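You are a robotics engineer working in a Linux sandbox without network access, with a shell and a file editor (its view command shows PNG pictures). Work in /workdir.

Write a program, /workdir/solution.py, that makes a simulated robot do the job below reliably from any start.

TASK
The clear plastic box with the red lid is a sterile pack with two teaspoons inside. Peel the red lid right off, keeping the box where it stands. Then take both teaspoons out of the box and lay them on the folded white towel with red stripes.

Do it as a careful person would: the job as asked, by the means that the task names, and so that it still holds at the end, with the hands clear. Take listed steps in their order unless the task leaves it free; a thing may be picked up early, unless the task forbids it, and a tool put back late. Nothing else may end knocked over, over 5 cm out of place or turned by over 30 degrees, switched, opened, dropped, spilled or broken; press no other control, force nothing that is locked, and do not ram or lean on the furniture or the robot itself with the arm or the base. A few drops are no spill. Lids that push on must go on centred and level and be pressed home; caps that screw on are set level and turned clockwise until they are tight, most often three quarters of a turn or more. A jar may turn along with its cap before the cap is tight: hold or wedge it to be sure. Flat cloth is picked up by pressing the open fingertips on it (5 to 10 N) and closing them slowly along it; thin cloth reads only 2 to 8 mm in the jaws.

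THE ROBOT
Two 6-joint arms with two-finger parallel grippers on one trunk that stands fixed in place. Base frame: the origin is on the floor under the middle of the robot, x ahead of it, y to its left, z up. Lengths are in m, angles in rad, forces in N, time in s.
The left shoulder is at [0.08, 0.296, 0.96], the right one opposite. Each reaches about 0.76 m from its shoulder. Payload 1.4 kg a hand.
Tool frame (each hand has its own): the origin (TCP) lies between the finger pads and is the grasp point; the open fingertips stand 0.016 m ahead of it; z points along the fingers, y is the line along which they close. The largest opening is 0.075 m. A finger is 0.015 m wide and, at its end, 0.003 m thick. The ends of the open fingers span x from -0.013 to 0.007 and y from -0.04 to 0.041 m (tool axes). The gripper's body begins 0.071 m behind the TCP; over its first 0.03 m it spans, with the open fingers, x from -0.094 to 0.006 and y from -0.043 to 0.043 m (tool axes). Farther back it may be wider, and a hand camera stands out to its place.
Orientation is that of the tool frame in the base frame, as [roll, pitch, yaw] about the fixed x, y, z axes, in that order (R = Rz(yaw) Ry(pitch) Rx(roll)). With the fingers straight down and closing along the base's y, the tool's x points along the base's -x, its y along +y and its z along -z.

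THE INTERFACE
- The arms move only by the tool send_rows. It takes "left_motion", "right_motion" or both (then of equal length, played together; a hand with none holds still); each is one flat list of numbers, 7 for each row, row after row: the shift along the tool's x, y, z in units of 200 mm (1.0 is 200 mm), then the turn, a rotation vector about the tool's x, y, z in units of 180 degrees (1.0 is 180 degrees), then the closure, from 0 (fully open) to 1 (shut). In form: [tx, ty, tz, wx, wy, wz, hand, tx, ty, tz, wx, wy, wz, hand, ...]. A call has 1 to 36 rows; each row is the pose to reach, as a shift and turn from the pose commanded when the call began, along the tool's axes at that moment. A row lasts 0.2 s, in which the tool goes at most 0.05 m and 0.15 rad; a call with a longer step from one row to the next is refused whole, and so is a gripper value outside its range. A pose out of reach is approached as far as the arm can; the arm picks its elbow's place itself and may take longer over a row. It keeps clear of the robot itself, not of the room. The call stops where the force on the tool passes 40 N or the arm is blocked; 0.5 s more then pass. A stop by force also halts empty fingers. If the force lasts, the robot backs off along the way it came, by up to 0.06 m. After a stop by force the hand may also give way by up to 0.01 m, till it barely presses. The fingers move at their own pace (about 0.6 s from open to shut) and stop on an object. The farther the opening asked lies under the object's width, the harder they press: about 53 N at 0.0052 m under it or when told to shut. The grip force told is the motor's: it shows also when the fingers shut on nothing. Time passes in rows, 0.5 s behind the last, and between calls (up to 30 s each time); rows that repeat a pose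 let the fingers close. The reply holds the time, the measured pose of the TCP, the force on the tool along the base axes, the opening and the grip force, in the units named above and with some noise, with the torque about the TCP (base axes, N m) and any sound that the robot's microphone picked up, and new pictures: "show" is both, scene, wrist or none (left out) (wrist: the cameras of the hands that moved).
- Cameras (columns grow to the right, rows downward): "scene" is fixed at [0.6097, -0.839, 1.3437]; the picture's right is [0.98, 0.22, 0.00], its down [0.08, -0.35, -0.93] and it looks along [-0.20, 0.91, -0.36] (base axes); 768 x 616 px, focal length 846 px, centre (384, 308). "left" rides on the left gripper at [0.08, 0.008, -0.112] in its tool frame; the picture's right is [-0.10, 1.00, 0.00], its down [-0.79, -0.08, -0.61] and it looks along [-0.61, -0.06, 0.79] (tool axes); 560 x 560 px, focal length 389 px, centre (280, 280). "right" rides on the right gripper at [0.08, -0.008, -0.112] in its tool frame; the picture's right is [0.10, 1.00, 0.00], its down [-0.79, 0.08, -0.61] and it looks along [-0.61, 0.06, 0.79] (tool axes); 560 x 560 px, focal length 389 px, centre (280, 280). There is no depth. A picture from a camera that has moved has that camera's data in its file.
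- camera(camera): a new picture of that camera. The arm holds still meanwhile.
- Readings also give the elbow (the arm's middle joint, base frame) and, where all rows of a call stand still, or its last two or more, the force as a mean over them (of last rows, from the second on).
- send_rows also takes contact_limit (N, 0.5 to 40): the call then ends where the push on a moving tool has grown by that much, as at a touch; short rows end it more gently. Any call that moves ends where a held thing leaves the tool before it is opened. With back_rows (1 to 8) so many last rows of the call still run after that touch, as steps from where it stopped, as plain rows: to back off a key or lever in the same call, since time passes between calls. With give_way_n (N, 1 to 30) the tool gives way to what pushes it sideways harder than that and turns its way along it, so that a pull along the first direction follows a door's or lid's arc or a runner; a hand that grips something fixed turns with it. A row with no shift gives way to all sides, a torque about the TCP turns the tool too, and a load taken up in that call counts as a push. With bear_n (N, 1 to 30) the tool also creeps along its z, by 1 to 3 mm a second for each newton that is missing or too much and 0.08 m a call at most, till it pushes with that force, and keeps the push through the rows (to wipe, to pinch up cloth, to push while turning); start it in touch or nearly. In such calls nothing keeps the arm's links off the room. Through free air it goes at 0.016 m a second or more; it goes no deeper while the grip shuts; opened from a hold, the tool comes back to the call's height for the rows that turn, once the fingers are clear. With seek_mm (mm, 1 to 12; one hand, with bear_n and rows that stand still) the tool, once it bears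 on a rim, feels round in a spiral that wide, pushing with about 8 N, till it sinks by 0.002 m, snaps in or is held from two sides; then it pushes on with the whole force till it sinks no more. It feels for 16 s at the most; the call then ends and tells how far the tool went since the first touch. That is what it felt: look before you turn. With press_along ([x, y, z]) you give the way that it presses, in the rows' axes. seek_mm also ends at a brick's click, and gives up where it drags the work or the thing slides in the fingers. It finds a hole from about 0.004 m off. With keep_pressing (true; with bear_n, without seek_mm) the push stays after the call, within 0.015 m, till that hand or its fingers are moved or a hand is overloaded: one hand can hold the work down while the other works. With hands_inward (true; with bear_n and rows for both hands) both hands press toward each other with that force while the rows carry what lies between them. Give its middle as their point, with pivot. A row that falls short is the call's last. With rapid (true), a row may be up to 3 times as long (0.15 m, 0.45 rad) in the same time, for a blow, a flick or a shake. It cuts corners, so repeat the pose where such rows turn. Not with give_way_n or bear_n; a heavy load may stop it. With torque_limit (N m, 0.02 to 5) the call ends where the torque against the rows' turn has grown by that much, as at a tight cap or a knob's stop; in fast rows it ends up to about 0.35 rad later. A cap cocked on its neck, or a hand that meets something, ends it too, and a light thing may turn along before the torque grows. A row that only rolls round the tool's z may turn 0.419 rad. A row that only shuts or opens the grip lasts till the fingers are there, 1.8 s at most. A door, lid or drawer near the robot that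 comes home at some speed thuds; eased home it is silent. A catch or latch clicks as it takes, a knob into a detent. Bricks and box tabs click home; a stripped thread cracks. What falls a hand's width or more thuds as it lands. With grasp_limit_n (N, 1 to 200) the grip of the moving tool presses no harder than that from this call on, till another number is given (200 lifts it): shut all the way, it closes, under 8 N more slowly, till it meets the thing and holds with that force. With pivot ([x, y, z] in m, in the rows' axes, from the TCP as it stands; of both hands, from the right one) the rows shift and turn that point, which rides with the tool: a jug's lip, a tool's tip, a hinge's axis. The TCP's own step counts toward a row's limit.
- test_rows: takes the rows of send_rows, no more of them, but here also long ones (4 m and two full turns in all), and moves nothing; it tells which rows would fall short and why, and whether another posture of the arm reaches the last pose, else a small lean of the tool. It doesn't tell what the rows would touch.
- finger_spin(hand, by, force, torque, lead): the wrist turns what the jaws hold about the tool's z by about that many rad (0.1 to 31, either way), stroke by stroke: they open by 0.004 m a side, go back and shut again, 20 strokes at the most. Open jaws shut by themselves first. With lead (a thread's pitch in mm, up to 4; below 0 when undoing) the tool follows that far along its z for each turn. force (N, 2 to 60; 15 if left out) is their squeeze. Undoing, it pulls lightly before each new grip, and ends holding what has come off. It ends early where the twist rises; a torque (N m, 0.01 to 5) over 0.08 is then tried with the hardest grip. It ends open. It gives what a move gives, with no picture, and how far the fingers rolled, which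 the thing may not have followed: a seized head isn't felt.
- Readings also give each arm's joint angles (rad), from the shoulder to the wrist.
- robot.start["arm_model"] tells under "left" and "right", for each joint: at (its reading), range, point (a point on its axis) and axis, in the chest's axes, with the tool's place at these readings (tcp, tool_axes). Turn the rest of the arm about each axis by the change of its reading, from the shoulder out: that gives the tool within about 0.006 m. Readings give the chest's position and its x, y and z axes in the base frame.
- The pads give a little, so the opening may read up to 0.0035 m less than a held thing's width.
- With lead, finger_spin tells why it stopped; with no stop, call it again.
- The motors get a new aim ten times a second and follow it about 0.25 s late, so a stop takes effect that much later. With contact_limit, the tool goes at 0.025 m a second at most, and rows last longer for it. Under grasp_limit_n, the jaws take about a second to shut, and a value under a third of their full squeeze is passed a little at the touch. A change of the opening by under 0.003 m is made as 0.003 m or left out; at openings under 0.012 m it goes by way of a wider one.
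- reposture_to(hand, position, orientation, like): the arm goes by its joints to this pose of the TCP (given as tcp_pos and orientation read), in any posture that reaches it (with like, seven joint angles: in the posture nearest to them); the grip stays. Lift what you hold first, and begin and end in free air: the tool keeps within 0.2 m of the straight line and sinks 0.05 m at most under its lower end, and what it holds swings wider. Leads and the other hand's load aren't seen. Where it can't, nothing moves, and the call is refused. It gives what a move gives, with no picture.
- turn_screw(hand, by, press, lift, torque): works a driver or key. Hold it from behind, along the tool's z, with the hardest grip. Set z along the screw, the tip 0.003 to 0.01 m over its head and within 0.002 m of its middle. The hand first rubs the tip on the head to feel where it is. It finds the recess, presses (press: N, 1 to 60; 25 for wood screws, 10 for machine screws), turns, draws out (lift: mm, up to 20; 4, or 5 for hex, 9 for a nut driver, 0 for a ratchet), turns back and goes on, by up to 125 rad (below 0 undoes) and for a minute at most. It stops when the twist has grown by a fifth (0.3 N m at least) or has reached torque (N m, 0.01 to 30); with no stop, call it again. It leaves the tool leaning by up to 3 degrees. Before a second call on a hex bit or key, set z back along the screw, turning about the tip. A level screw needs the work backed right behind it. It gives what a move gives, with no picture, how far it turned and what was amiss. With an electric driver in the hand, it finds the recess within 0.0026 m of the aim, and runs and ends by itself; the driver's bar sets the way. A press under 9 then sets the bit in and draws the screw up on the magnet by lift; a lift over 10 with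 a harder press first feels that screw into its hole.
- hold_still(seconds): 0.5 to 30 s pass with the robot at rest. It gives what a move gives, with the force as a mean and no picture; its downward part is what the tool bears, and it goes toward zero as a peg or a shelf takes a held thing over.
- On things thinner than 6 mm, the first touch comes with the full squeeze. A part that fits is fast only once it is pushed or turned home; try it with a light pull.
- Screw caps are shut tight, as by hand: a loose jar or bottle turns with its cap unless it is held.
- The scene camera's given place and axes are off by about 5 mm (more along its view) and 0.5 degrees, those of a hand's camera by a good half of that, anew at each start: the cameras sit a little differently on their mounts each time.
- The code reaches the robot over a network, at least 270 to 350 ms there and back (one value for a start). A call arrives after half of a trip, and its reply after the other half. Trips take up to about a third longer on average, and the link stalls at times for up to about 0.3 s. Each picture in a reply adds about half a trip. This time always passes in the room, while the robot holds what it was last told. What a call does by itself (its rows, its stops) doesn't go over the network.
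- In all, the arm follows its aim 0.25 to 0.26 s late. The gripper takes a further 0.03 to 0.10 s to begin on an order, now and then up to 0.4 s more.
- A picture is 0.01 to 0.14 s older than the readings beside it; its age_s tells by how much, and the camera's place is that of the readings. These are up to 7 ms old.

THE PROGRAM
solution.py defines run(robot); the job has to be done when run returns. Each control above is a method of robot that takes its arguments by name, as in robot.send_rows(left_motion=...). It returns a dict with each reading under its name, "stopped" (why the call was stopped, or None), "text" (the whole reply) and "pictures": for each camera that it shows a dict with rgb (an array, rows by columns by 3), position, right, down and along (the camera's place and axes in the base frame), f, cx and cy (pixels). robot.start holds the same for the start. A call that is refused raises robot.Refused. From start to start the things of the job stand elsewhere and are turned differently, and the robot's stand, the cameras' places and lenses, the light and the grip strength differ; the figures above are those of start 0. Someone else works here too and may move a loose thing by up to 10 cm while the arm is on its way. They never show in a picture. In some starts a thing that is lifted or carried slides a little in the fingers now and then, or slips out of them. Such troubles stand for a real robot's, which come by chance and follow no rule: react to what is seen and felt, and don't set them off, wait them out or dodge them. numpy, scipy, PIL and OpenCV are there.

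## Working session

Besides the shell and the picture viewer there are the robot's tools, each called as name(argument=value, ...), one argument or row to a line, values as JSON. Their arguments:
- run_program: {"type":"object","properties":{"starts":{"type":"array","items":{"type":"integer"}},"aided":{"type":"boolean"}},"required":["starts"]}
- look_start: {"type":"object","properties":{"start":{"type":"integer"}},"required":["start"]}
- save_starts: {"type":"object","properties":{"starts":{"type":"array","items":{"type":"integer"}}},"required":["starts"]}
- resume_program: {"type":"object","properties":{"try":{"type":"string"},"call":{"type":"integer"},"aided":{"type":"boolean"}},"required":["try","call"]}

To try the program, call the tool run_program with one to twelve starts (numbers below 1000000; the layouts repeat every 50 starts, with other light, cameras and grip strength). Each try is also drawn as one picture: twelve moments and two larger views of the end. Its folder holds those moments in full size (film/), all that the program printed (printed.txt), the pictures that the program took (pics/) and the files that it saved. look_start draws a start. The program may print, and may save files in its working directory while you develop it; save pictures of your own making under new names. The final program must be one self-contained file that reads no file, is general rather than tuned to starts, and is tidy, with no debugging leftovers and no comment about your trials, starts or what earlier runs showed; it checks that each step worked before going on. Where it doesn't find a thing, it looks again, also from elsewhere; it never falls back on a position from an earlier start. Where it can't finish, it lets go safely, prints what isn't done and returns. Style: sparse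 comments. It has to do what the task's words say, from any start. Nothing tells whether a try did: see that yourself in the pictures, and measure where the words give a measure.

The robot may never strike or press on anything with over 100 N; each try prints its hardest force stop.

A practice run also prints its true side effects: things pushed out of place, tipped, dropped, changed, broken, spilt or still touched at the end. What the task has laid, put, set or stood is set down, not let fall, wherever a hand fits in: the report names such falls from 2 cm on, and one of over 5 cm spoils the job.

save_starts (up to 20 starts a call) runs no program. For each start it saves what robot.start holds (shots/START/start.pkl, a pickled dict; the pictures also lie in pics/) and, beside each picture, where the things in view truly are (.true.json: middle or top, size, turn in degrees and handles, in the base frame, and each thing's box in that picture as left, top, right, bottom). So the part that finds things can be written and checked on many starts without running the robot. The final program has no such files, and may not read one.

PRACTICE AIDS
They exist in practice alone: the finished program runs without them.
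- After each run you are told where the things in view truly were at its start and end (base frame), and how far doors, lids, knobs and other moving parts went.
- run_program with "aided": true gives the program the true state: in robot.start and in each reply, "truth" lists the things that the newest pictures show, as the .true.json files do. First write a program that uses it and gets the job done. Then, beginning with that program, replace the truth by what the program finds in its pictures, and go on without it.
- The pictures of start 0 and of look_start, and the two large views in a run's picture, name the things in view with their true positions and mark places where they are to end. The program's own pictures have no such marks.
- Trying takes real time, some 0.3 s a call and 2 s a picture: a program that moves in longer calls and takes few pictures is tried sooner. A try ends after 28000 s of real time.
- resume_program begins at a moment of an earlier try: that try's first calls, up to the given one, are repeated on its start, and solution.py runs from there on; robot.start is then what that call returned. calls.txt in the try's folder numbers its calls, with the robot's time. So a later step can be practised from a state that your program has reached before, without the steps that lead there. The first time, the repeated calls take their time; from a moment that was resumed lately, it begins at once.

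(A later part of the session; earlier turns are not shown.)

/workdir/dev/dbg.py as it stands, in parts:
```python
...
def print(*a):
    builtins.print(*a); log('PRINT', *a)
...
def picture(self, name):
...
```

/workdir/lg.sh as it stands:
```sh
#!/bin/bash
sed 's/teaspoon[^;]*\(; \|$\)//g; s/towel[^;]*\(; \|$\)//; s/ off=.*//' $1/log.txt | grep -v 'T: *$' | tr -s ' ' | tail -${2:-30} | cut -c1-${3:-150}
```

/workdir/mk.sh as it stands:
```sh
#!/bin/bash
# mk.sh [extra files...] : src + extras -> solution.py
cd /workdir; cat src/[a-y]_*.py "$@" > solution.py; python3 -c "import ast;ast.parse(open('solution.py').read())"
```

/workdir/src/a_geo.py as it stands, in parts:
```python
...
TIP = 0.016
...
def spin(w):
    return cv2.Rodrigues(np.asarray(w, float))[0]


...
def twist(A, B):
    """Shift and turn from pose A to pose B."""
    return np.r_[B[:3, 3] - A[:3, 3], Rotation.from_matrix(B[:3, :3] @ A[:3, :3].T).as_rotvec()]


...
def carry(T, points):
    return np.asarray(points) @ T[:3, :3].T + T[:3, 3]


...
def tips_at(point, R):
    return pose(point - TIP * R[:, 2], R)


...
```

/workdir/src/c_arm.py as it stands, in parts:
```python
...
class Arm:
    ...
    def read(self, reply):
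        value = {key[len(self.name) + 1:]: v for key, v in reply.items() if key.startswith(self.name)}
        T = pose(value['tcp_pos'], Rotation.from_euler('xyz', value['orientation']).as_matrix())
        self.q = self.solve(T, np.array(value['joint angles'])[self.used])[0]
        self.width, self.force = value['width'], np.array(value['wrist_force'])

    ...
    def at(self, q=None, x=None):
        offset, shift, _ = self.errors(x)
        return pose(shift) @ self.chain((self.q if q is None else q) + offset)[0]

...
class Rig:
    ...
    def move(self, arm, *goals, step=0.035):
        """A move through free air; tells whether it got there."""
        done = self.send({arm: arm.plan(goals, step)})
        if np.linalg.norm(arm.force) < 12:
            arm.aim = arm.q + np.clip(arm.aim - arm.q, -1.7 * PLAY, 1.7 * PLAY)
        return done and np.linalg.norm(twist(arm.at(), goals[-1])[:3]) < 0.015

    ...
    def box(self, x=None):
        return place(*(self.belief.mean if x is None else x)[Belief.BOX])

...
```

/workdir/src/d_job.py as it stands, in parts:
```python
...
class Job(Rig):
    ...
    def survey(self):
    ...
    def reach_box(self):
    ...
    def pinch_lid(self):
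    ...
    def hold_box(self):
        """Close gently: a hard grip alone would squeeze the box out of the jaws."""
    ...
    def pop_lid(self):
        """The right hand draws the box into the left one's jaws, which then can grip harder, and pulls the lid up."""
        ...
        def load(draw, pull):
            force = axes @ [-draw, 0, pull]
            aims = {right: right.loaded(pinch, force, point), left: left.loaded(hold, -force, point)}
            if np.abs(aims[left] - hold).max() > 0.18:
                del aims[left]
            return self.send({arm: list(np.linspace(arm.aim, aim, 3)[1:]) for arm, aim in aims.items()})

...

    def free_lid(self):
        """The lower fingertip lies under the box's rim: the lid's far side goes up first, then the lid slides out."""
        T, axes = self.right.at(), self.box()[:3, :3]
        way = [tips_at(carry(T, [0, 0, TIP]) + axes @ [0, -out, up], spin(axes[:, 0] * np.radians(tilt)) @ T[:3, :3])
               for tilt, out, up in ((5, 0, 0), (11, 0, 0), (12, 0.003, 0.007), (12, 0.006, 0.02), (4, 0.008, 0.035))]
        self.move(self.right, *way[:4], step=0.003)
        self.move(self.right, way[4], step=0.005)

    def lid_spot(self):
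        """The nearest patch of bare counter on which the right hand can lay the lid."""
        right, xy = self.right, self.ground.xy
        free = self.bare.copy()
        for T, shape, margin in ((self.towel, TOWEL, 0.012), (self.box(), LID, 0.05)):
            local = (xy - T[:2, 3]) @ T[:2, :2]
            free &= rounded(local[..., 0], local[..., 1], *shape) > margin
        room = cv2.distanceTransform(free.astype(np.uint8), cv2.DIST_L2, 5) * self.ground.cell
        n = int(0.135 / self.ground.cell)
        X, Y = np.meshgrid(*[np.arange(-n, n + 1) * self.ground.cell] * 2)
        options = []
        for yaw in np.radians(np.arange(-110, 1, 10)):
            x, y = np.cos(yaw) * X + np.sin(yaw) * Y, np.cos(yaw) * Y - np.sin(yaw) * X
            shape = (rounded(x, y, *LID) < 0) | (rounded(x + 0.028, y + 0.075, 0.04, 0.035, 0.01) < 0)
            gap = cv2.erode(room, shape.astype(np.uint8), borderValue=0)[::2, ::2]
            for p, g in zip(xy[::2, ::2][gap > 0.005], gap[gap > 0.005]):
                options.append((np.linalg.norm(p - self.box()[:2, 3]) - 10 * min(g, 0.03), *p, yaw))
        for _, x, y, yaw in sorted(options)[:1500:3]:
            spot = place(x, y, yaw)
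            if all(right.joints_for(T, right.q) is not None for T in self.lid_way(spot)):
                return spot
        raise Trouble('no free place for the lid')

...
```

```bash
cd /workdir && for s in 1 7 8; do echo == $s; ./lg.sh runs/031_start$s 200 170 | grep -A16 'heard: pop' | head -17; done
```

```text
== 1
 heard: pop
 T: box [0.55, 0.129, 0.933] y-1 t3; lid [0.549, 0.131, 0.964] y-1 t3
#36 [53.0] first_half/pop_lid L tip=[-50.7 4.3 6.6] dip=4 lead=[ 1.6 1.4 -4. ] F=[-3.2 -0.5 1.8] w=66.2 g=20 
#36 [53.0] first_half/pop_lid R tip=[-44.1 -41.7 64.8] dip=14 lead=[ 0. -2.7 -12.7] F=[2. 0.3 1.2] w=16.4 g=51 
 T: box [0.551, 0.129, 0.932] y-1 t3; lid [0.551, 0.131, 0.963] y-2 t4
#37 [54.3] pop_lid/jaws L tip=[-50.6 4.4 6.5] dip=4 lead=[ 1.5 1.3 -3.9] F=[-3.6 1.4 2.7] w=66.8 g=7 
#38 [57.4] free_lid/move R tip=[-42.9 -45.4 67.4] dip=3 lead=[-2.2 -5. 18.2] F=[ 4.7 3.3 -4.4] w=15.8 g=51 
 T: box [0.551, 0.127, 0.932] y-1 t3; lid [0.551, 0.128, 0.967] y-2 t4
#39 [60.0] free_lid/move R tip=[-40.1 -50. 82.4] dip=12 lead=[0. 0. 0.] F=[ 0.3 1.6 -5.4] w=15.8 g=52 stopped in row 8 (left hand): the held thing left the tool; the comm
 T: box [0.554, 0.119, 0.942] y-3 t7; lid [0.555, 0.123, 0.974] y-3 t8
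 camera crept 2.6
 T: box [0.554, 0.118, 0.939] y-3 t8; lid [0.557, 0.122, 0.971] y-4 t8
#41 [63.1] lay_lid/move R tip=[ -33.4 -136.6 73.4] dip=13 lead=[0. 0. 0.] F=[-1.3 0.7 0.6] w=15.8 g=51 stopped in row 5 (left hand): the held thing left the tool; the com
 T: box [0.567, 0.027, 0.934] y-10 t4; lid [0.569, 0.029, 0.968] y-10 t7
#42 [67.3] lay_lid/move R tip=[ 102.7 -139.8 87. ] dip=22 lead=[ -9. -15.3 -56.9] F=[-6.8 -3.1 3.5] w=15.8 g=51 
 T: box [0.687, -0.047, 0.941] y-92 t13; lid [0.693, -0.051, 0.973] y-93 t16
#43 [69.6] lay_lid/jaws R tip=[ 94.9 -150. 51.4] dip=27 lead=[0. 0. 0.] F=[-1.1 1.1 2. ] w=0.0 g=34 stopped in row 2 (right hand): the held thing left the tool; the comma
== 7
 heard: pop
 T: box [0.5, 0.08, 0.932] y0 t1; lid [0.499, 0.081, 0.963] y0 t1
#35 [52.3] first_half/pop_lid L tip=[-48.8 4.6 6.3] dip=4 lead=[ 0.6 3.2 -3.8] F=[-2. 0.9 0.6] w=69.0 g=18 
#35 [52.3] first_half/pop_lid R tip=[-42.5 -41.8 62.3] dip=14 lead=[-0.5 1.8 -5. ] F=[1. 1.1 0.5] w=16.7 g=55 
 T: box [0.501, 0.08, 0.931] y0 t0; lid [0.501, 0.08, 0.962] y-1 t1
#36 [53.6] pop_lid/jaws L tip=[-49.2 3.8 6.1] dip=4 lead=[ 1. 4. -3.6] F=[-1.9 1.2 1.9] w=69.4 g=8 
 T: lid [0.501, 0.081, 0.962] y-1 t2
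#37 [56.7] free_lid/move R tip=[-41.9 -47.2 65.4] dip=4 lead=[-1. -2. 19.7] F=[ 2.5 1.6 -4.8] w=16.3 g=55 
 T: box [0.501, 0.077, 0.931] y-1 t1; lid [0.501, 0.076, 0.968] y-1 t8
#38 [59.2] free_lid/move R tip=[-41.7 -50.3 80.5] dip=13 lead=[ 0.3 2.1 21.8] F=[ 0.9 1.7 -6.3] w=16.3 g=55 
 T: box [0.502, 0.07, 0.943] y-2 t4; lid [0.503, 0.072, 0.976] y-2 t3
#40 [62.4] lay_lid/move R tip=[ -41.2 -161.7 88.1] dip=12 lead=[0. 0. 0.] F=[-1.1 0.7 0.1] w=16.3 g=55 stopped in row 6 (left hand): the held thing left the tool; the com
 T: box [0.506, -0.015, 0.942] y-6 t19; lid [0.505, -0.039, 0.988] y-2 t2
#41 [69.3] lay_lid/move R tip=[ -52. -387.7 38.2] dip=28 lead=[ -2.9 -3.3 -10. ] F=[ 0.6 -0.3 1.6] w=16.3 g=55 
 T: box [0.506, -0.082, 0.957] y-1 t81; lid [0.504, -0.275, 0.926] y-11 t18
#42 [70.7] lay_lid/jaws R tip=[ -52.2 -387.7 37.2] dip=28 lead=[-1.8 -2. -6.5] F=[ 0.5 -0.8 2.1] w=17.0 g=9 
 T: lid [0.504, -0.275, 0.925] y-11 t18
== 8
 heard: pop
 T: box [0.501, 0.13, 0.934] y-1 t4; lid [0.5, 0.132, 0.965] y-1 t4
#36 [50.7] first_half/pop_lid L tip=[-50. 3.4 6.4] dip=3 lead=[ 0.8 1.8 -3.2] F=[-1.5 0.7 0.5] w=66.4 g=17 
#36 [50.7] first_half/pop_lid R tip=[-45.5 -40.4 66.2] dip=14 lead=[ 2.2 0.7 -8.7] F=[-3. -1.2 1.8] w=16.0 g=57 
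 T: box [0.502, 0.13, 0.932] y-1 t3; lid [0.502, 0.132, 0.964] y-1 t4
#37 [51.9] pop_lid/jaws L tip=[-49.9 3.8 6.3] dip=4 lead=[ 0.7 1.4 -3.1] F=[-0.3 0.1 0.5] w=66.8 g=7 
#38 [54.9] free_lid/move R tip=[-44. -45.9 69.1] dip=4 lead=[-3. -2.8 17.5] F=[ 4. 2.8 -4.9] w=16.0 g=57 
 T: box [0.502, 0.127, 0.933] y-2 t3; lid [0.502, 0.128, 0.967] y-2 t3
#39 [57.3] free_lid/move R tip=[-44.3 -49.4 83.5] dip=12 lead=[ 0.1 1.9 23.3] F=[-0.4 1.4 -5.7] w=16.0 g=57 
 T: box [0.503, 0.119, 0.943] y-3 t7; lid [0.503, 0.123, 0.974] y-3 t8
#41 [60.0] lay_lid/move R tip=[ -45.6 -144.7 88.1] dip=12 lead=[0. 0. 0.] F=[-0.5 -0.4 -0.2] w=15.6 g=58 stopped in row 5 (left hand): the held thing left the tool; the c
 T: box [0.501, 0.025, 0.942] y-7 t10; lid [0.506, 0.026, 0.984] y-6 t6
#42 [68.0] lay_lid/move R tip=[ -59.2 -401.7 68. ] dip=20 lead=[ -0.3 -15.7 -35.4] F=[-1.9 5.2 4.7] w=16.0 g=57 
 T: box [0.505, -0.246, 0.93] y-22 t0; lid [0.506, -0.245, 0.966] y-22 t10
#43 [69.8] lay_lid/jaws R tip=[ -58.7 -415.9 39.2] dip=28 lead=[0. 0. 0.] F=[-1.1 2. 0.7] w=0.0 g=34 stopped in row 2 (right hand): the held thing left the tool; the comm
 T: box [0.508, -0.247, 0.93] y-22 t0; lid [0.508, -0.247, 0.961] y-22 t0
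#44 [72.1] lay_lid/move R tip=[ -60.6 -414.7 16.3] dip=29 lead=[-1.6 0.6 -6.4] F=[-0.2 0.3 1. ] w=0.0 g=34 
```

```bash
cd /workdir && for s in 4 2 10 0; do echo == $s; ./lg.sh runs/031_start$s 200 170 | grep -A16 'heard: pop' | head -17; done
```

```text
== 4
 heard: pop
 T: box [0.552, 0.127, 0.935] y-3 t6; lid [0.551, 0.13, 0.966] y-4 t7
#40 [55.8] first_half/pop_lid L tip=[-48.7 1.8 9.1] dip=3 lead=[ 0. 3.1 -3.1] F=[0.6 0.5 0.2] w=66.9 g=17 
#40 [55.8] first_half/pop_lid R tip=[-44.8 -40.7 69. ] dip=13 lead=[ -3.1 -0.7 -12.6] F=[-1.5 -1.5 2. ] w=16.0 g=52 
 T: box [0.553, 0.126, 0.934] y-3 t6; lid [0.553, 0.13, 0.965] y-4 t7
#41 [57.1] pop_lid/jaws L tip=[-49.4 1.2 9.2] dip=3 lead=[ 0.7 3.7 -3.2] F=[-0.1 1.9 0.1] w=67.1 g=7 
#42 [60.2] free_lid/move R tip=[-43.1 -44.1 72.1] dip=3 lead=[-3.3 -4.4 18. ] F=[ 4.4 2.9 -4.1] w=15.8 g=52 
 T: box [0.553, 0.125, 0.934] y-3 t5; lid [0.554, 0.127, 0.97] y-3 t3
#43 [63.1] free_lid/move R tip=[-41.4 -49. 86.3] dip=12 lead=[0. 0. 0.] F=[-0.5 -1.5 -0.1] w=15.8 g=52 stopped in row 8 (left hand): the held thing left the tool; the com
 T: box [0.555, 0.117, 0.946] y-5 t7; lid [0.557, 0.12, 0.979] y-5 t7
#45 [65.5] lay_lid/move R tip=[ -40.5 -101.9 83.8] dip=11 lead=[0. 0. 0.] F=[-0.7 -0.3 0.4] w=15.8 g=52 stopped in row 3 (left hand): the held thing left the tool; the co
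 T: box [0.56, 0.071, 0.93] y-11 t0; lid [0.561, 0.066, 0.979] y-8 t6
#47 [74.6] lay_lid/move R tip=[ -26.8 -391.1 39.7] dip=27 lead=[-4.6 -3.4 -6.4] F=[2.4 0.1 0.8] w=15.8 g=52 
#48 [75.8] lay_lid/jaws R tip=[ -26.9 -391.1 39.8] dip=27 lead=[-3.3 -3.4 -4.4] F=[3.5 0.9 0.7] w=16.3 g=9 
#49 [78.5] lay_lid/move R tip=[ -23.8 -392.3 31.8] dip=25 lead=[ -6.5 -2.3 -20.2] F=[-1.2 0.8 4.1] w=16.7 g=7 
 T: lid [0.582, -0.295, 0.924] y-77 t14
#50 [80.1] lay_lid/jaws R tip=[ -26.8 -393.5 24.6] dip=27 lead=[-2.4 -0.6 -8.2] F=[ 0.6 -0.7 3.3] w=25.8 g=0 
== 2
 heard: pop
 T: box [0.502, 0.127, 0.934] y-3 t5; lid [0.5, 0.13, 0.966] y-3 t5
#38 [53.0] first_half/pop_lid L tip=[-50.2 3.1 7.2] dip=3 lead=[ 1.6 2.2 -1.6] F=[-2.8 1.2 -0.5] w=66.0 g=18 
#38 [53.0] first_half/pop_lid R tip=[-46.5 -39.9 67. ] dip=13 lead=[ -2.2 -2.9 -11.4] F=[ 5.8 2.2 -0.1] w=15.9 g=51 
 T: box [0.503, 0.127, 0.933] y-3 t4; lid [0.503, 0.129, 0.964] y-3 t5
#39 [54.2] pop_lid/jaws L tip=[-50.2 3.2 7.1] dip=3 lead=[ 1.6 2.1 -1.5] F=[-2.3 1.4 1.6] w=66.3 g=7 
#40 [57.2] free_lid/move R tip=[-44.3 -45. 70.4] dip=3 lead=[-3.4 -3.7 16.9] F=[ 4.6 3.5 -4.6] w=15.7 g=51 
 T: box [0.503, 0.125, 0.933] y-3 t4; lid [0.504, 0.127, 0.97] y-3 t3
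#41 [60.1] free_lid/move R tip=[-45.7 -48. 107.1] dip=10 lead=[0. 0. 0.] F=[-0.5 1.1 -0.1] w=15.8 g=51 stopped in row 8 (left hand): the held thing left the tool; the com
 T: box [0.508, 0.106, 0.94] y-8 t8; lid [0.502, 0.123, 1.004] y-3 t5
#43 [64.9] lay_lid/move R tip=[ 72.5 -144. 64.2] dip=15 lead=[ 1. 2.5 -1.2] F=[-3.1 -3.5 0.5] w=15.8 g=51 
 T: box [0.512, 0.113, 0.937] y-7 t6; lid [0.621, -0.057, 0.957] y-84 t10
#44 [66.7] lay_lid/move R tip=[ 77.3 -142.6 45.9] dip=26 lead=[ -2.2 -0.8 -15.7] F=[-2.9 -2. 0.9] w=15.8 g=51 
 T: lid [0.622, -0.053, 0.929] y-85 t21
#45 [67.9] lay_lid/jaws R tip=[ 77. -142.6 44.5] dip=27 lead=[ 0.6 0.2 -7.2] F=[-2.7 -1.6 1.9] w=16.4 g=9 
 T: lid [0.622, -0.053, 0.928] y-84 t21
#46 [70.9] lay_lid/move R tip=[ 71.3 -139.1 21.1] dip=28 lead=[0. 0. 0.] F=[ 1. -1. 1.9] w=0.0 g=36 stopped in row 8 (right hand): the held thing left the tool; the comma
== 10
 heard: pop
 T: box [0.55, 0.129, 0.934] y-1 t4; lid [0.549, 0.131, 0.965] y-1 t4
#37 [51.9] first_half/pop_lid L tip=[-50.3 1.9 6.2] dip=4 lead=[-0. 0.2 -2.6] F=[-0.9 0.4 0.9] w=66.5 g=20 
#37 [51.9] first_half/pop_lid R tip=[-45.9 -41. 65.6] dip=13 lead=[ -2.5 -1.4 -15.5] F=[-1.5 -1.2 1.2] w=16.1 g=52 
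 T: box [0.551, 0.128, 0.932] y-1 t3; lid [0.551, 0.13, 0.964] y-2 t4
#38 [53.1] pop_lid/jaws L tip=[-50.4 1.5 6.2] dip=4 lead=[ 0.1 0.6 -2.6] F=[ 0.4 -0.1 0.6] w=66.8 g=7 
#39 [56.1] free_lid/move R tip=[-44.1 -45.8 69.1] dip=3 lead=[-3. -3.8 17.5] F=[ 6.9 3.4 -4.4] w=15.8 g=51 
 T: box [0.55, 0.127, 0.933] y-1 t4; lid [0.551, 0.128, 0.969] y-2 t4
#40 [58.7] free_lid/move R tip=[-43.1 -49.3 83.8] dip=11 lead=[-0.3 -0.5 22.9] F=[-6.2 -1.8 -3.5] w=15.7 g=52 
 T: box [0.552, 0.119, 0.943] y-3 t8; lid [0.553, 0.123, 0.976] y-3 t7
 camera crept 7.2
 T: box [0.552, 0.117, 0.938] y-4 t8; lid [0.554, 0.123, 0.987] y-3 t6
#42 [60.4] lay_lid/move R tip=[-44.3 -51.7 102.7] dip=10 lead=[0. 0. 0.] F=[-1.3 -0.1 0.4] w=15.8 g=52 stopped in row 1 (left hand): the held thing left the tool; the com
 T: box [0.554, 0.116, 0.938] y-4 t6; lid [0.552, 0.121, 0.999] y-2 t5
#44 [71.8] lay_lid/move R tip=[ -55.1 -415.4 40.1] dip=27 lead=[ -2.3 -5.2 -10.1] F=[-4.8 4.7 1. ] w=15.8 g=51 
 T: lid [0.557, -0.263, 0.926] y-22 t22
#45 [73.0] lay_lid/jaws R tip=[ -55.6 -415.4 39.8] dip=27 lead=[-0.2 -3.4 -6.3] F=[-1.6 1.1 1.1] w=16.4 g=9 
== 0
 heard: pop
 T: box [0.5, 0.08, 0.932] y-1 t2; lid [0.499, 0.081, 0.964] y-1 t1
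#36 [52.7] first_half/pop_lid L tip=[-49.7 4.4 4. ] dip=4 lead=[ 0.5 0.8 -1.5] F=[-1.5 -0.8 -0.5] w=67.0 g=16 
#36 [52.7] first_half/pop_lid R tip=[-43.7 -41. 62.9] dip=14 lead=[ 0.9 1.1 -5.5] F=[-0.6 -1.9 2.5] w=16.5 g=53 
 T: box [0.501, 0.08, 0.931] y-1 t1; lid [0.501, 0.081, 0.962] y-1 t1
#37 [54.0] pop_lid/jaws L tip=[-49.9 4.1 3.9] dip=4 lead=[ 0.7 1.1 -1.4] F=[-1.5 0.8 -0.5] w=67.2 g=7 
 T: lid [0.501, 0.081, 0.962] y-1 t2
#38 [57.1] free_lid/move R tip=[-43.7 -47.4 77.4] dip=3 lead=[-0.1 -1.3 8.9] F=[ 0.8 0.1 -5.1] w=16.5 g=53 
 T: box [0.501, 0.079, 0.931] y-1 t1; lid [0.5, 0.074, 0.983] y-1 t10
#39 [59.1] free_lid/move R tip=[-45.4 -47.7 92.3] dip=11 lead=[ 2.3 0.6 11.1] F=[ 2.9 -0.1 -3.2] w=16.5 g=53 
 T: lid [0.5, 0.073, 0.992] y-1 t2
#41 [64.5] lay_lid/move R tip=[ -18.2 -390.9 61.3] dip=16 lead=[-1.7 -0.7 3.1] F=[ 2. -0.3 -0.1] w=15.9 g=54 
 T: lid [0.527, -0.357, 0.956] y-91 t8
#42 [66.4] lay_lid/move R tip=[ -11.2 -393.5 43.7] dip=26 lead=[ -5.1 0.4 -14. ] F=[-0.4 0.3 -1.8] w=15.9 g=53 
 T: lid [0.532, -0.358, 0.93] y-92 t18
#43 [68.2] lay_lid/jaws R tip=[ -10.9 -393.8 43.7] dip=26 lead=[-2.4 0.3 -8.3] F=[-2.2 1.6 -0.7] w=16.5 g=8 
 T: lid [0.533, -0.358, 0.93] y-92 t18
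```

```bash
cd /workdir && for s in 6 4 2; do echo == $s; grep -B2 'towel \[0' runs/031_start$s/log.txt | sed 's/teaspoon[^;]*\(; \|$\)//g; s/ off=.*//' | tr -s ' ' | cut -c1-140 | tail -14; done; ./lg.sh runs/031_start6 200 150 | grep -A8 'heard: pop';./lg.sh runs/031_start12 200 150 | grep -A8 'heard: pop'; ./lg.sh runs/031_start11 14 150 | head -8
```

```text
== 6
#29 [42.7] hold_box/jaws L tip=[-48.7 3.9 9. ] dip=3 lead=[ 0.9 3.9 -3.6] F=[-1.8 0.3 0.3] w=68.9 g=7 
 T: box [0.55, 0.131, 0.932] y0 t2; towel [0.468, -0.109, 0.908] y111 t0; 
--
#36 [52.2] pop_lid/load R tip=[-48.3 -37.5 67.2] dip=13 lead=[-37.9 8.1 23.6] F=[-1.5 -2.6 -3.3] w=16.2 g=59 
#36 [52.2] pop_lid/load L tip=[-48.9 4.2 8.5] dip=3 lead=[ -0.4 21.9 -30.5] F=[-4.1 1.5 4.7] w=68.0 g=16 
 T: box [0.55, 0.13, 0.933] y0 t5; towel [0.468, -0.109, 0.908] y111 t0; lid [0.55, 0.132, 0.962] y0 t5
--
 T: box [0.55, 0.128, 0.934] y-1 t5; lid [0.55, 0.128, 0.971] y-1 t3
#42 [64.5] free_lid/move R tip=[-43.6 -47.2 113.4] dip=9 lead=[0. 0. 0.] F=[-0.3 0.3 0.3] w=16.0 g=60 stopped in row 9 (left hand): the held
 T: box [0.556, 0.126, 0.93] y1 t0; towel [0.468, -0.109, 0.908] y111 t0; lid [0.551, 0.126, 1.011] y-1 t4
--
 T: lid [0.678, -0.06, 0.918] y-95 t0
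#49 [78.9] lay_lid/move R tip=[ 74.7 -143.4 16.3] dip=28 lead=[-3.6 -1.3 4.3] F=[ 5.9 3.2 -0.3] w=26.3 g=0 
 T: towel [0.458, -0.11, 0.908] y111 t0
== 4
#1 [3.0] first_half/survey R tip=[-188. -300.3 163.5] dip=68 lead=[1.7 0.5 1.3] F=[-2.8 -2.4 -4.7] w=75.0 g=0 
 T: box [0.55, 0.13, 0.93] y0 t0; towel [0.514, -0.089, 0.908] y107 t0; lid [0.55, 0.13, 0.959] y0 t0
--
 T: box [0.551, 0.131, 0.932] y0 t2; lid [0.551, 0.132, 0.961] y0 t2
#30 [42.3] hold_box/jaws L tip=[-48.5 3. 10.6] dip=3 lead=[-0. 2. -4.6] F=[-0.4 0.5 0. ] w=70.1 g=7 
 T: towel [0.514, -0.089, 0.908] y107 t0; 
--
#37 [51.4] pop_lid/load R tip=[-48.5 -38.8 66.9] dip=14 lead=[-39.1 10.1 25.1] F=[ 2.9 -0.7 -6.1] w=16.1 g=52 
#37 [51.4] pop_lid/load L tip=[-47.9 3.9 9.3] dip=3 lead=[ -0.9 20.7 -28.9] F=[-7.6 0.2 5. ] w=68.8 g=20 
 T: box [0.551, 0.129, 0.933] y-2 t4; towel [0.514, -0.089, 0.908] y107 t0; lid [0.551, 0.131, 0.962] y-2 t4
--
 T: box [0.553, 0.126, 0.934] y-3 t6; lid [0.553, 0.13, 0.965] y-4 t7
#41 [57.1] pop_lid/jaws L tip=[-49.4 1.2 9.2] dip=3 lead=[ 0.7 3.7 -3.2] F=[-0.1 1.9 0.1] w=67.1 g=7 
 T: towel [0.514, -0.089, 0.908] y107 t0
== 2
--
#36 [49.9] pop_lid/load R tip=[-49.2 -38.6 66.7] dip=14 lead=[-38.2 6.9 19.6] F=[ 5.7 -0.6 -4.8] w=16.2 g=51 
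#36 [49.9] pop_lid/load L tip=[-49.8 4.9 6.1] dip=3 lead=[ -0.2 20.4 -27.2] F=[-6.7 0.8 4. ] w=66.5 g=17 
 T: box [0.502, 0.128, 0.933] y-3 t4; towel [0.465, -0.166, 0.908] y66 t0; lid [0.502, 0.129, 0.962] y-3 t4
--
 T: box [0.503, 0.125, 0.933] y-3 t4; lid [0.504, 0.127, 0.97] y-3 t3
#41 [60.1] free_lid/move R tip=[-45.7 -48. 107.1] dip=10 lead=[0. 0. 0.] F=[-0.5 1.1 -0.1] w=15.8 g=51 stopped in row 8 (left hand): the hel
 T: box [0.508, 0.106, 0.94] y-8 t8; towel [0.465, -0.166, 0.908] y66 t0; lid [0.502, 0.123, 1.004] y-3 t5
--
 T: box [0.512, 0.114, 0.93] y-9 t0; lid [0.637, -0.061, 0.918] y-97 t0
#47 [72.3] lay_lid/jaws R tip=[ 71.8 -139.9 21.2] dip=28 lead=[-0.5 0.7 -0.1] F=[-0.4 -0.4 0.4] w=26.0 g=0 
 T: towel [0.465, -0.166, 0.908] y66 t0
#48 [73.9] lay_lid/move R tip=[ 56.7 -143.6 17.1] dip=28 lead=[-1.5 0.3 4.9] F=[ 3.7 2.4 -0.9] w=26.0 g=0 
 T: towel [0.462, -0.167, 0.908] y67 t0
 heard: pop
 T: box [0.55, 0.13, 0.934] y0 t6; lid [0.549, 0.133, 0.965] y-1 t6
#39 [57.1] first_half/pop_lid L tip=[-49.3 2.6 8.8] dip=3 lead=[ 1.5 5.2 -3.3] F=[-1.3 -0.3 2.9] w=67.8 g=17 
#39 [57.1] first_half/pop_lid R tip=[-44.7 -40.3 68.8] dip=13 lead=[ -3.4 -3.9 -11.5] F=[4.9 2. 0.3] w=16.0 g=59 
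 T: box [0.55, 0.129, 0.933] y-1 t5; lid [0.55, 0.132, 0.965] y-1 t7
#40 [58.3] pop_lid/jaws L tip=[-49.2 2.9 8.9] dip=3 lead=[ 1.4 4.9 -3.4] F=[-2.7 -0.7 1. ] w=68.0 g=8 
#41 [61.4] free_lid/move R tip=[-43.9 -44.4 71. ] dip=2 lead=[-1.9 -4.6 18.7] F=[ 3.9 3. -3.8] w=16.0 g=58 
 T: box [0.55, 0.128, 0.934] y-1 t5; lid [0.55, 0.128, 0.971] y-1 t3
#42 [64.5] free_lid/move R tip=[-43.6 -47.2 113.4] dip=9 lead=[0. 0. 0.] F=[-0.3 0.3 0.3] w=16.0 g=60 stopped in row 9 (left hand): the held thing lef
 heard: pop
 T: box [0.549, 0.13, 0.936] y-1 t5; lid [0.546, 0.132, 0.974] y-1 t3
#36 [49.5] first_half/pop_lid L tip=[-50. 4. 7.1] dip=4 lead=[ 0.6 1.1 -4.5] F=[-5.9 1.5 2.5] w=68.4 g=18 
#36 [49.5] first_half/pop_lid R tip=[-42.9 -40.6 71.1] dip=14 lead=[ -0.5 0.9 -13.8] F=[-1.8 -2.4 3.5] w=15.9 g=55 
 T: box [0.551, 0.13, 0.932] y0 t1; lid [0.551, 0.131, 0.967] y-1 t5
#37 [50.7] pop_lid/jaws L tip=[-49.6 4.8 7. ] dip=4 lead=[ 0.2 0.3 -4.4] F=[-4.9 2.2 3.7] w=68.4 g=8 
 T: lid [0.552, 0.132, 0.967] y-1 t5
#38 [53.7] free_lid/move R tip=[-40.9 -47. 82.6] dip=2 lead=[-3. -2.1 10.1] F=[ 4.8 2.6 -2.5] w=15.5 g=55 
 T: box [0.552, 0.13, 0.931] y0 t1; lid [0.551, 0.128, 0.985] y0 t7
 ~~~~^^^^^^^
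 File "solution.py", line 720, in run
 if first_half(job):
 ~~~~~~~~~~^^^^^
 File "solution.py", line 713, in first_half
 job.move(right, backed(right.at(), up=0.05), pose((0.33, -0.38, 1.07), facing(30, 60)))
 ~~~~~~~~^^^^^^^^^^^^^^^^^^^^^^^^^^^^^^^^^^^^^^^^^^^^^^^^^^^^^^^^^^^^^^^^^^^^^^^^^^^^^^^
 File "solution.py", line 461, in move
```

```bash
cd /workdir && python3 - <<'EOF'
s=open('src/d_job.py').read()
a=s.index('    def free_lid'); b=s.index('    def lid_spot')
new='''    def free_lid(self):
        """The lower fingertip lies under the box's rim: the lid's far side goes up first, then the lid slides out."""
        right, T, axes = self.right, self.right.at(), self.box()[:3, :3]

        def way(tilt, out, up):
            return tips_at(carry(T, [0, 0, TIP]) + axes @ [0, -out, up], spin(axes[:, 0] * np.radians(tilt)) @ T[:3, :3])

        self.move(right, way(6, 0, 0), way(13, 0, 0), step=0.003)
        for out in (0.016, 0.024):
            self.move(right, way(13, out, 0.001), step=0.003)
            self.move(right, way(13, out, 0.018), step=0.004)
            if twist(T, right.at())[2] > 0.009:
                break
        self.move(right, way(12, out, 0.03), way(4, out, 0.04), step=0.006)

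'''
s=s[:a]+new+s[b:]
open('src/d_job.py','w').write(s)
EOF
cat > dev/x10.py <<'EOF'


def run(robot):
    job = Job(robot); left, right = job.arms
    job.survey()
    job.reach_box()
    a = job.pinch_lid()
    b = job.hold_box()
    w = left.width
    c = job.pop_lid()
    if c: job.free_lid()
    builtins.print('dip', job.dip, a, b, c, 'width', w, left.width, right.width, 'pull', job.pull)
    job.picture('right')
EOF
./mk.sh dev/x10.py dev/dbg.py
```

```text
(no output)
```

run_program(
  starts=[1,2,4,6,8],
  aided=true,
)

```text
start 1: the program ran to its end; ended at 68 s after 44 calls; force stops 0; side effects: food box was pushed out of place; food box is still touched; food box/cap is still touched; picture: runs/032_start1/film.png
truly, at the start (base frame, m): food box middle [0.55, 0.13, 0.93], turned 0.0 degrees; teaspoon middle [0.55, 0.142, 0.912], turned 1.0 degrees; folded tea towel middle [0.49, -0.191, 0.908], turned -176.0 degrees; teaspoon middle [0.55, 0.118, 0.911], turned 1.0 degrees; lid middle [0.55, 0.13, 0.959], turned 0.0 degrees; cutlery drawer middle [0.623, 0.406, 0.726], slid to 0.0 (shut 0.0, open 0.42); crockery cupboard door middle [0.427, -0.182, 0.475], turned to 0.0 degrees (shut 0.0, open 100.0)
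truly, at the end (base frame, m): food box middle [0.551, 0.103, 0.945], turned -3.0 degrees; teaspoon middle [0.55, 0.114, 0.925], turned -2.0 degrees; folded tea towel middle [0.49, -0.191, 0.908], turned -176.0 degrees; teaspoon middle [0.549, 0.089, 0.927], turned -2.0 degrees; lid middle [0.554, 0.107, 0.979], turned -3.0 degrees; mug middle [0.73, 0.19, 0.947], turned 160.0 degrees; mug middle [0.72, 0.315, 0.947], turned -150.0 degrees; dish cloth middle [0.835, -0.035, 0.906], its own corners [[0.742, -0.178, 0.903], [0.748, -0.178, 0.909], [0.78, 0.122, 0.909], [0.777, 0.121, 0.903]], 52% lying open
truly, parts that move: cutlery drawer slides from 0 (shut) to 420 (open) mm: 0 at the start, 0 to 0 on the way, 0 at the end; crockery cupboard door turns from 0 (shut) to 100 (open) degrees: 0 at the start, 0 to 0 on the way, 0 at the end
dip 4 True True True width 0.0678 0.0612 0.0158 pull 6

start 2: the program ran to its end; ended at 66 s after 46 calls; force stops 0; side effects: food box is still touched; food box/cap is still touched; picture: runs/032_start2/film.png
truly, at the start (base frame, m): food box middle [0.5, 0.13, 0.93], turned 0.0 degrees; teaspoon middle [0.5, 0.142, 0.912], turned 1.0 degrees; folded tea towel middle [0.465, -0.166, 0.908], turned 66.0 degrees; teaspoon middle [0.5, 0.118, 0.911], turned 1.0 degrees; cutlery drawer middle [0.573, 0.406, 0.726], slid to 0.0 (shut 0.0, open 0.42); lid middle [0.5, 0.13, 0.959], turned 0.0 degrees; mug middle [0.68, 0.19, 0.947], turned 160.0 degrees
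truly, at the end (base frame, m): food box middle [0.505, 0.129, 0.933], turned -3.0 degrees; teaspoon middle [0.506, 0.14, 0.913], turned -2.0 degrees; folded tea towel middle [0.465, -0.166, 0.908], turned 66.0 degrees; teaspoon middle [0.504, 0.115, 0.914], turned -2.0 degrees; lid middle [0.504, 0.106, 1.002], turned -3.0 degrees; mug middle [0.68, 0.19, 0.947], turned 160.0 degrees; mug middle [0.67, 0.315, 0.947], turned -150.0 degrees; dish cloth middle [0.785, -0.035, 0.906], its own corners [[0.692, -0.178, 0.903], [0.698, -0.178, 0.909], [0.73, 0.122, 0.909], [0.727, 0.121, 0.903]], 52% lying open; side plate middle [0.72, 0.485, 0.91], turned -90.0 degrees
truly, parts that move: cutlery drawer slides from 0 (shut) to 420 (open) mm: 0 at the start, 0 to 0 on the way, 0 at the end
dip 4 True True True width 0.069 0.0668 0.0156 pull 7

start 4: the program ran to its end; ended at 65 s after 44 calls; force stops 0; side effects: food box is still touched; food box/cap is still touched; picture: runs/032_start4/film.png
truly, at the start (base frame, m): food box middle [0.55, 0.13, 0.93], turned 0.0 degrees; teaspoon middle [0.55, 0.142, 0.912], turned 1.0 degrees; folded tea towel middle [0.514, -0.089, 0.908], turned 107.0 degrees; teaspoon middle [0.55, 0.118, 0.911], turned 1.0 degrees; lid middle [0.55, 0.13, 0.959], turned 0.0 degrees; cutlery drawer middle [0.623, 0.406, 0.726], slid to 0.0 (shut 0.0, open 0.42); turner middle [0.67, 0.233, 0.718], turned 0.0 degrees; cutlery tray middle [0.64, 0.49, 0.733], turned -90.0 degrees; wooden spoon middle [0.67, 0.295, 0.716], turned 0.0 degrees; mug middle [0.72, 0.315, 0.947], turned -150.0 degrees; spoon middle [0.607, 0.524, 0.721], turned 0.0 degrees; crockery cupboard door middle [0.427, -0.182, 0.475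], turned to 0.0 degrees (shut 0.0, open 100.0)
truly, at the end (base frame, m): food box middle [0.553, 0.119, 0.932], turned -6.0 degrees; teaspoon middle [0.554, 0.132, 0.914], turned -6.0 degrees; folded tea towel middle [0.514, -0.089, 0.908], turned 107.0 degrees; teaspoon middle [0.552, 0.107, 0.913], turned -5.0 degrees; lid middle [0.549, 0.104, 0.998], turned -2.0 degrees; mug middle [0.73, 0.19, 0.947], turned 160.0 degrees; mug middle [0.72, 0.315, 0.947], turned -150.0 degrees; dish cloth middle [0.835, -0.035, 0.906], its own corners [[0.742, -0.178, 0.903], [0.748, -0.178, 0.909], [0.78, 0.122, 0.909], [0.777, 0.121, 0.903]], 52% lying open; side plate middle [0.77, 0.485, 0.91], turned -90.0 degrees
truly, parts that move: cutlery drawer slides from 0 (shut) to 420 (open) mm: 0 at the start, 0 to 0 on the way, 0 at the end; crockery cupboard door turns from 0 (shut) to 100 (open) degrees: 0 at the start, 0 to 0 on the way, 0 at the end
dip 4 True True True width 0.0688 0.0646 0.0156 pull 7

start 6: the program ran to its end; ended at 70 s after 46 calls; force stops 0; side effects: food box is still touched; food box/cap is still touched; picture: runs/032_start6/film.png
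truly, at the start (base frame, m): food box middle [0.55, 0.13, 0.93], turned 0.0 degrees; teaspoon middle [0.55, 0.142, 0.912], turned 1.0 degrees; folded tea towel middle [0.468, -0.109, 0.908], turned 111.0 degrees; teaspoon middle [0.55, 0.118, 0.911], turned 1.0 degrees; lid middle [0.55, 0.13, 0.959], turned 0.0 degrees; cutlery drawer middle [0.623, 0.406, 0.726], slid to 0.0 (shut 0.0, open 0.42); turner middle [0.67, 0.233, 0.718], turned 0.0 degrees; cutlery tray middle [0.64, 0.49, 0.733], turned -90.0 degrees; wooden spoon middle [0.67, 0.295, 0.716], turned 0.0 degrees; mug middle [0.72, 0.315, 0.947], turned -150.0 degrees; crockery cupboard door middle [0.427, -0.182, 0.475], turned to 0.0 degrees (shut 0.0, open 100.0)
truly, at the end (base frame, m): food box middle [0.551, 0.132, 0.932], turned 0.0 degrees; teaspoon middle [0.551, 0.144, 0.913], turned 1.0 degrees; folded tea towel middle [0.468, -0.109, 0.908], turned 111.0 degrees; teaspoon middle [0.551, 0.119, 0.914], turned 1.0 degrees; lid middle [0.549, 0.111, 0.999], turned 0.0 degrees; mug middle [0.73, 0.19, 0.947], turned 160.0 degrees; mug middle [0.72, 0.315, 0.947], turned -150.0 degrees; dish cloth middle [0.835, -0.035, 0.906], its own corners [[0.742, -0.178, 0.903], [0.748, -0.178, 0.909], [0.78, 0.122, 0.909], [0.777, 0.121, 0.903]], 52% lying open; side plate middle [0.77, 0.485, 0.91], turned -90.0 degrees
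truly, parts that move: cutlery drawer slides from 0 (shut) to 420 (open) mm: 0 at the start, 0 to 0 on the way, 0 at the end; crockery cupboard door turns from 0 (shut) to 100 (open) degrees: 0 at the start, 0 to 0 on the way, 0 at the end
dip 4 True True True width 0.0683 0.0678 0.0157 pull 7

start 8: the program ran to its end; ended at 64 s after 43 calls; force stops 0; side effects: food box is still touched; food box/cap is still touched; picture: runs/032_start8/film.png
truly, at the start (base frame, m): food box middle [0.5, 0.13, 0.93], turned 0.0 degrees; teaspoon middle [0.5, 0.142, 0.912], turned 1.0 degrees; folded tea towel middle [0.454, -0.058, 0.908], turned -78.0 degrees; teaspoon middle [0.5, 0.118, 0.911], turned 1.0 degrees; lid middle [0.5, 0.13, 0.959], turned 0.0 degrees; cutlery drawer middle [0.573, 0.406, 0.726], slid to 0.0 (shut 0.0, open 0.42)
truly, at the end (base frame, m): food box middle [0.505, 0.096, 0.941], turned -3.0 degrees; teaspoon middle [0.503, 0.109, 0.922], turned -2.0 degrees; folded tea towel middle [0.454, -0.058, 0.908], turned -78.0 degrees; teaspoon middle [0.501, 0.084, 0.922], turned -2.0 degrees; lid middle [0.5, 0.106, 0.994], turned -1.0 degrees; mug middle [0.68, 0.19, 0.947], turned 160.0 degrees; mug middle [0.67, 0.315, 0.947], turned -150.0 degrees; dish cloth middle [0.785, -0.035, 0.906], its own corners [[0.692, -0.178, 0.903], [0.698, -0.178, 0.909], [0.73, 0.122, 0.909], [0.727, 0.121, 0.903]], 52% lying open
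truly, parts that move: cutlery drawer slides from 0 (shut) to 420 (open) mm: 0 at the start, 0 to 0 on the way, 0 at the end
dip 4 True True True width 0.0684 0.06 0.0156 pull 6
```

```bash
cd /workdir && for s in 1 2 4 6 8; do echo == $s; ./lg.sh runs/032_start$s 200 150 | grep -A16 'pop_lid/jaws L.*g=[5-9] ' | head -17; done
```

```text
== 1
#37 [54.0] pop_lid/jaws L tip=[-50.1 4.8 6.4] dip=3 lead=[ 1.9 1.1 -0.5] F=[-3.3 0.4 -0.7] w=67.0 g=7 
#38 [55.6] free_lid/move R tip=[-42.6 -43.1 64.7] dip=1 lead=[-2.6 -0.3 -5.9] F=[-1.3 -0.1 1.6] w=15.8 g=51 
 T: lid [0.551, 0.131, 0.968] y-1 t5
#39 [57.7] free_lid/move R tip=[-43.2 -50.4 63.3] dip=1 lead=[-1.9 -9. 5.9] F=[ 4.9 5.2 -1.9] w=15.8 g=51 
 T: box [0.55, 0.124, 0.932] y-2 t2; lid [0.55, 0.124, 0.967] y-1 t5
#40 [60.4] free_lid/move R tip=[-42.3 -57.5 67.5] dip=2 lead=[0. 0. 0.] F=[-1. 0.2 0.6] w=15.8 g=51 stopped in row 7 (left hand): the held thing left 
 T: box [0.55, 0.116, 0.933] y-2 t2; lid [0.552, 0.116, 0.969] y-2 t4
#41 [62.1] free_lid/move R tip=[-43.7 -62.8 65.9] dip=1 lead=[-1.6 -4.6 -5.9] F=[1.2 2.4 1.4] w=15.8 g=51 
 T: box [0.549, 0.113, 0.933] y-2 t2; lid [0.55, 0.112, 0.968] y-1 t4
#42 [64.2] free_lid/move R tip=[-43.4 -63.3 68.3] dip=2 lead=[ 0.3 -3.2 21.7] F=[ 1.2 1.1 -4.7] w=16.0 g=51 
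 T: box [0.549, 0.111, 0.933] y-2 t3; lid [0.55, 0.111, 0.969] y-1 t4
#43 [67.0] free_lid/move R tip=[-42.4 -65.5 84.8] dip=12 lead=[0. 0. 0.] F=[-0.7 -0.7 -0.3] w=15.8 g=51 stopped in row 8 (left hand): the held thing l
 T: box [0.551, 0.103, 0.945] y-3 t8; lid [0.554, 0.107, 0.979] y-3 t7
== 2
#39 [53.3] pop_lid/jaws L tip=[-48.2 4.1 7. ] dip=3 lead=[ 0.5 3.1 -1.1] F=[-2.2 -0.3 1.1] w=66.9 g=7 
#40 [55.2] free_lid/move R tip=[-43.4 -41.6 67.4] dip=1 lead=[-2.5 -1.3 -5.1] F=[-0.6 -1.1 2.7] w=15.7 g=51 
 T: box [0.505, 0.129, 0.933] y-3 t4; lid [0.504, 0.129, 0.971] y-3 t5
#41 [57.4] free_lid/move R tip=[-42.8 -55.9 66.3] dip=0 lead=[-3.2 -3.1 5.6] F=[ 4.2 1.8 -3. ] w=15.7 g=51 
 T: lid [0.504, 0.116, 0.97] y-3 t5
#42 [59.6] free_lid/move R tip=[-43.3 -57.3 80.5] dip=1 lead=[-0. -0.5 11.7] F=[ 0.8 0.3 -3.5] w=15.7 g=51 
 T: lid [0.503, 0.115, 0.982] y-3 t5
#43 [61.6] free_lid/move R tip=[-44.6 -64.5 75.6] dip=-0 lead=[ -1.5 -2.4 -11.9] F=[-0.5 1.1 2.2] w=15.7 g=51 
 T: box [0.505, 0.129, 0.933] y-3 t3; lid [0.501, 0.108, 0.981] y-2 t6
#44 [63.2] free_lid/move R tip=[-45.5 -63.7 82.3] dip=0 lead=[ 0. -0.9 4.9] F=[ 2.3 0.6 -3.5] w=15.6 g=51 
 T: lid [0.501, 0.108, 0.986] y-3 t5
#45 [65.4] free_lid/move R tip=[-44.8 -64.8 106.2] dip=10 lead=[0.4 2.1 7.9] F=[ 1.2 -0.2 -2.9] w=15.6 g=52 
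 T: lid [0.504, 0.105, 1.002] y-3 t4
== 4
#37 [52.0] pop_lid/jaws L tip=[-50. 3.7 7.1] dip=4 lead=[ 0.9 2.3 -4.6] F=[-2.1 0.9 0.3] w=66.7 g=7 
#38 [53.7] free_lid/move R tip=[-43.4 -41.9 67.5] dip=1 lead=[-1.9 -0.8 -6.8] F=[-0.2 1.2 2.2] w=15.8 g=52 
 T: box [0.552, 0.128, 0.933] y-3 t4; lid [0.552, 0.129, 0.97] y-3 t5
#39 [56.4] free_lid/move R tip=[-41.6 -52.6 66.5] dip=0 lead=[-3.7 -6.1 4.4] F=[ 5.3 5.2 -1.4] w=15.8 g=52 
 T: box [0.554, 0.122, 0.932] y-6 t1; lid [0.554, 0.119, 0.969] y-4 t5
#40 [58.4] free_lid/move R tip=[-41.6 -57.5 74.9] dip=1 lead=[-2.2 -0.6 15.3] F=[-1.8 0.7 -2.5] w=15.8 g=52 
 T: box [0.553, 0.119, 0.932] y-6 t2; lid [0.554, 0.114, 0.976] y-4 t4
#41 [60.3] free_lid/move R tip=[-42.4 -67. 73.9] dip=1 lead=[ -3.1 0.3 -12. ] F=[1.2 2. 2.1] w=15.8 g=52 
 T: lid [0.553, 0.105, 0.977] y-3 t4
#42 [62.1] free_lid/move R tip=[-43.8 -65.6 80.2] dip=1 lead=[-0.9 3.6 11.7] F=[ 0.3 0.6 -3.4] w=15.8 g=52 
 T: box [0.553, 0.119, 0.933] y-6 t2; lid [0.553, 0.104, 0.981] y-4 t4
#43 [64.3] free_lid/move R tip=[-47.2 -66.8 105. ] dip=10 lead=[2.5 4.6 8.9] F=[-0.2 -1.4 -2.4] w=15.6 g=52 
 T: lid [0.549, 0.104, 0.998] y-2 t7
== 6
#39 [56.7] pop_lid/jaws L tip=[-48.6 3.9 6.5] dip=3 lead=[-0.3 2.9 -4. ] F=[-1.7 -0.2 1.1] w=67.8 g=8 
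#40 [58.5] free_lid/move R tip=[-42.7 -39.4 66.2] dip=0 lead=[-3.5 -1.7 -6.7] F=[0.5 0. 1.4] w=15.7 g=59 
 T: box [0.551, 0.132, 0.932] y0 t3; lid [0.551, 0.133, 0.97] y-1 t5
#41 [60.8] free_lid/move R tip=[-42.1 -52.9 64.4] dip=-0 lead=[-4.2 -4.3 5.3] F=[ 4.8 3.4 -1.2] w=15.7 g=58 
 T: lid [0.55, 0.121, 0.969] y-1 t5
#42 [63.0] free_lid/move R tip=[-43.7 -56. 78.1] dip=0 lead=[-2.7 -1.2 6.8] F=[ 3.3 0.9 -2.3] w=15.7 g=59 
 T: lid [0.55, 0.117, 0.981] y-1 t5
#43 [65.1] free_lid/move R tip=[-47.1 -62.4 76. ] dip=-0 lead=[ 0.5 -2.7 -15.7] F=[-1.6 0.6 2.4] w=15.7 g=59 
 T: lid [0.545, 0.112, 0.981] y0 t5
#44 [66.7] free_lid/move R tip=[-43.8 -62.2 81.3] dip=0 lead=[ 2. -1.8 9.5] F=[ 2.1 1.7 -2.6] w=15.7 g=59 
 T: lid [0.548, 0.112, 0.985] y0 t5
#45 [69.0] free_lid/move R tip=[-45.7 -61.3 103.4] dip=10 lead=[0.4 0.6 9.1] F=[-1. -0.1 -2.4] w=15.7 g=59 
 T: lid [0.549, 0.111, 0.999] y0 t5
== 8
#36 [50.3] pop_lid/jaws L tip=[-50. 4.1 5.8] dip=4 lead=[ 0.9 1.2 -2.7] F=[-0.6 1.4 -0.3] w=67.6 g=8 
 T: box [0.501, 0.131, 0.931] y0 t2
#37 [51.9] free_lid/move R tip=[-44.3 -41.4 63.6] dip=1 lead=[-2. -1.2 -5.1] F=[-2.1 -0.9 3.4] w=15.6 g=57 
 T: box [0.502, 0.131, 0.931] y0 t2; lid [0.501, 0.131, 0.966] y0 t5
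#38 [53.9] free_lid/move R tip=[-43.3 -50.9 63.2] dip=1 lead=[-2.9 -7.8 4.7] F=[ 4.2 4.7 -2.5] w=15.6 g=57 
 T: box [0.501, 0.125, 0.931] y-1 t1; lid [0.501, 0.124, 0.966] y-1 t5
#39 [56.8] free_lid/move R tip=[-42.6 -57.4 67.5] dip=3 lead=[-2.7 -0.8 18. ] F=[ 2.2 3.1 -4.2] w=15.6 g=57 
 T: box [0.501, 0.118, 0.933] y-1 t2; lid [0.502, 0.117, 0.967] y-1 t5
#40 [58.4] free_lid/move R tip=[-44.4 -62.3 66.3] dip=2 lead=[-1.9 -4.2 -6.9] F=[ 0.8 4.5 -0.1] w=15.6 g=57 
 T: box [0.5, 0.113, 0.933] y-1 t2; lid [0.5, 0.112, 0.967] y-1 t4
#41 [60.4] free_lid/move R tip=[-43. -64.9 71.1] dip=2 lead=[-0.7 -0.6 17.9] F=[ 2.9 4. -5.7] w=15.6 g=57 
 T: box [0.501, 0.111, 0.937] y-1 t2; lid [0.502, 0.11, 0.971] y-1 t5
#42 [63.7] free_lid/move R tip=[-45. -67.3 97.8] dip=11 lead=[0. 0. 0.] F=[-0.8 0.3 -0.5] w=15.6 g=57 stopped in row 8 (left hand): the held thing lef
 T: box [0.504, 0.095, 0.941] y-3 t9; lid [0.501, 0.106, 0.994] y-2 t6
 T: box [0.505, 0.096, 0.941] y-3 t9; lid [0.5, 0.106, 0.994] y-1 t6
```

```bash
cd /workdir && python3 - <<'EOF'
import pickle
st=pickle.load(open('runs/032_start1/state.pkl','rb'))
for t in st['pics'][-1]['truth']:
    if t['name'] in('lid','food box'): print(t)
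EOF
ls runs/032_start1/film runs/032_start1/pics | head -50
```

```text
{'name': 'food box', 'centre': [0.551, 0.103, 0.945], 'size': [0.162, 0.09, 0.061], 'yaw': -3.0, 'tilt': 8, 'foot_top_z': [0.904, 0.987]}
{'name': 'lid', 'centre': [0.554, 0.107, 0.979], 'size': [0.17, 0.098, 0.017], 'yaw': -3.0, 'tilt': 7, 'foot_top_z': [0.962, 0.995]}
runs/032_start1/film:
00_0s.png
01_7s.png
02_13s.png
03_19s.png
04_25s.png
05_31s.png
06_43s.png
07_49s.png
08_54s.png
09_60s.png
10_67s.png
11_68s.png

runs/032_start1/pics:
000_left.json
000_left.png
000_right.json
000_right.png
000_scene.json
000_scene.png
002_left.json
002_left.png
003_right.json
003_right.png
006_right.json
006_right.png
008_right.json
008_right.png
011_right.json
011_right.png
013_right.json
013_right.png
016_right.json
016_right.png
018_left.json
018_left.png
021_left.json
021_left.png
027_right.json
027_right.png
029_right.json
029_right.png
055_right.json
055_right.png
```

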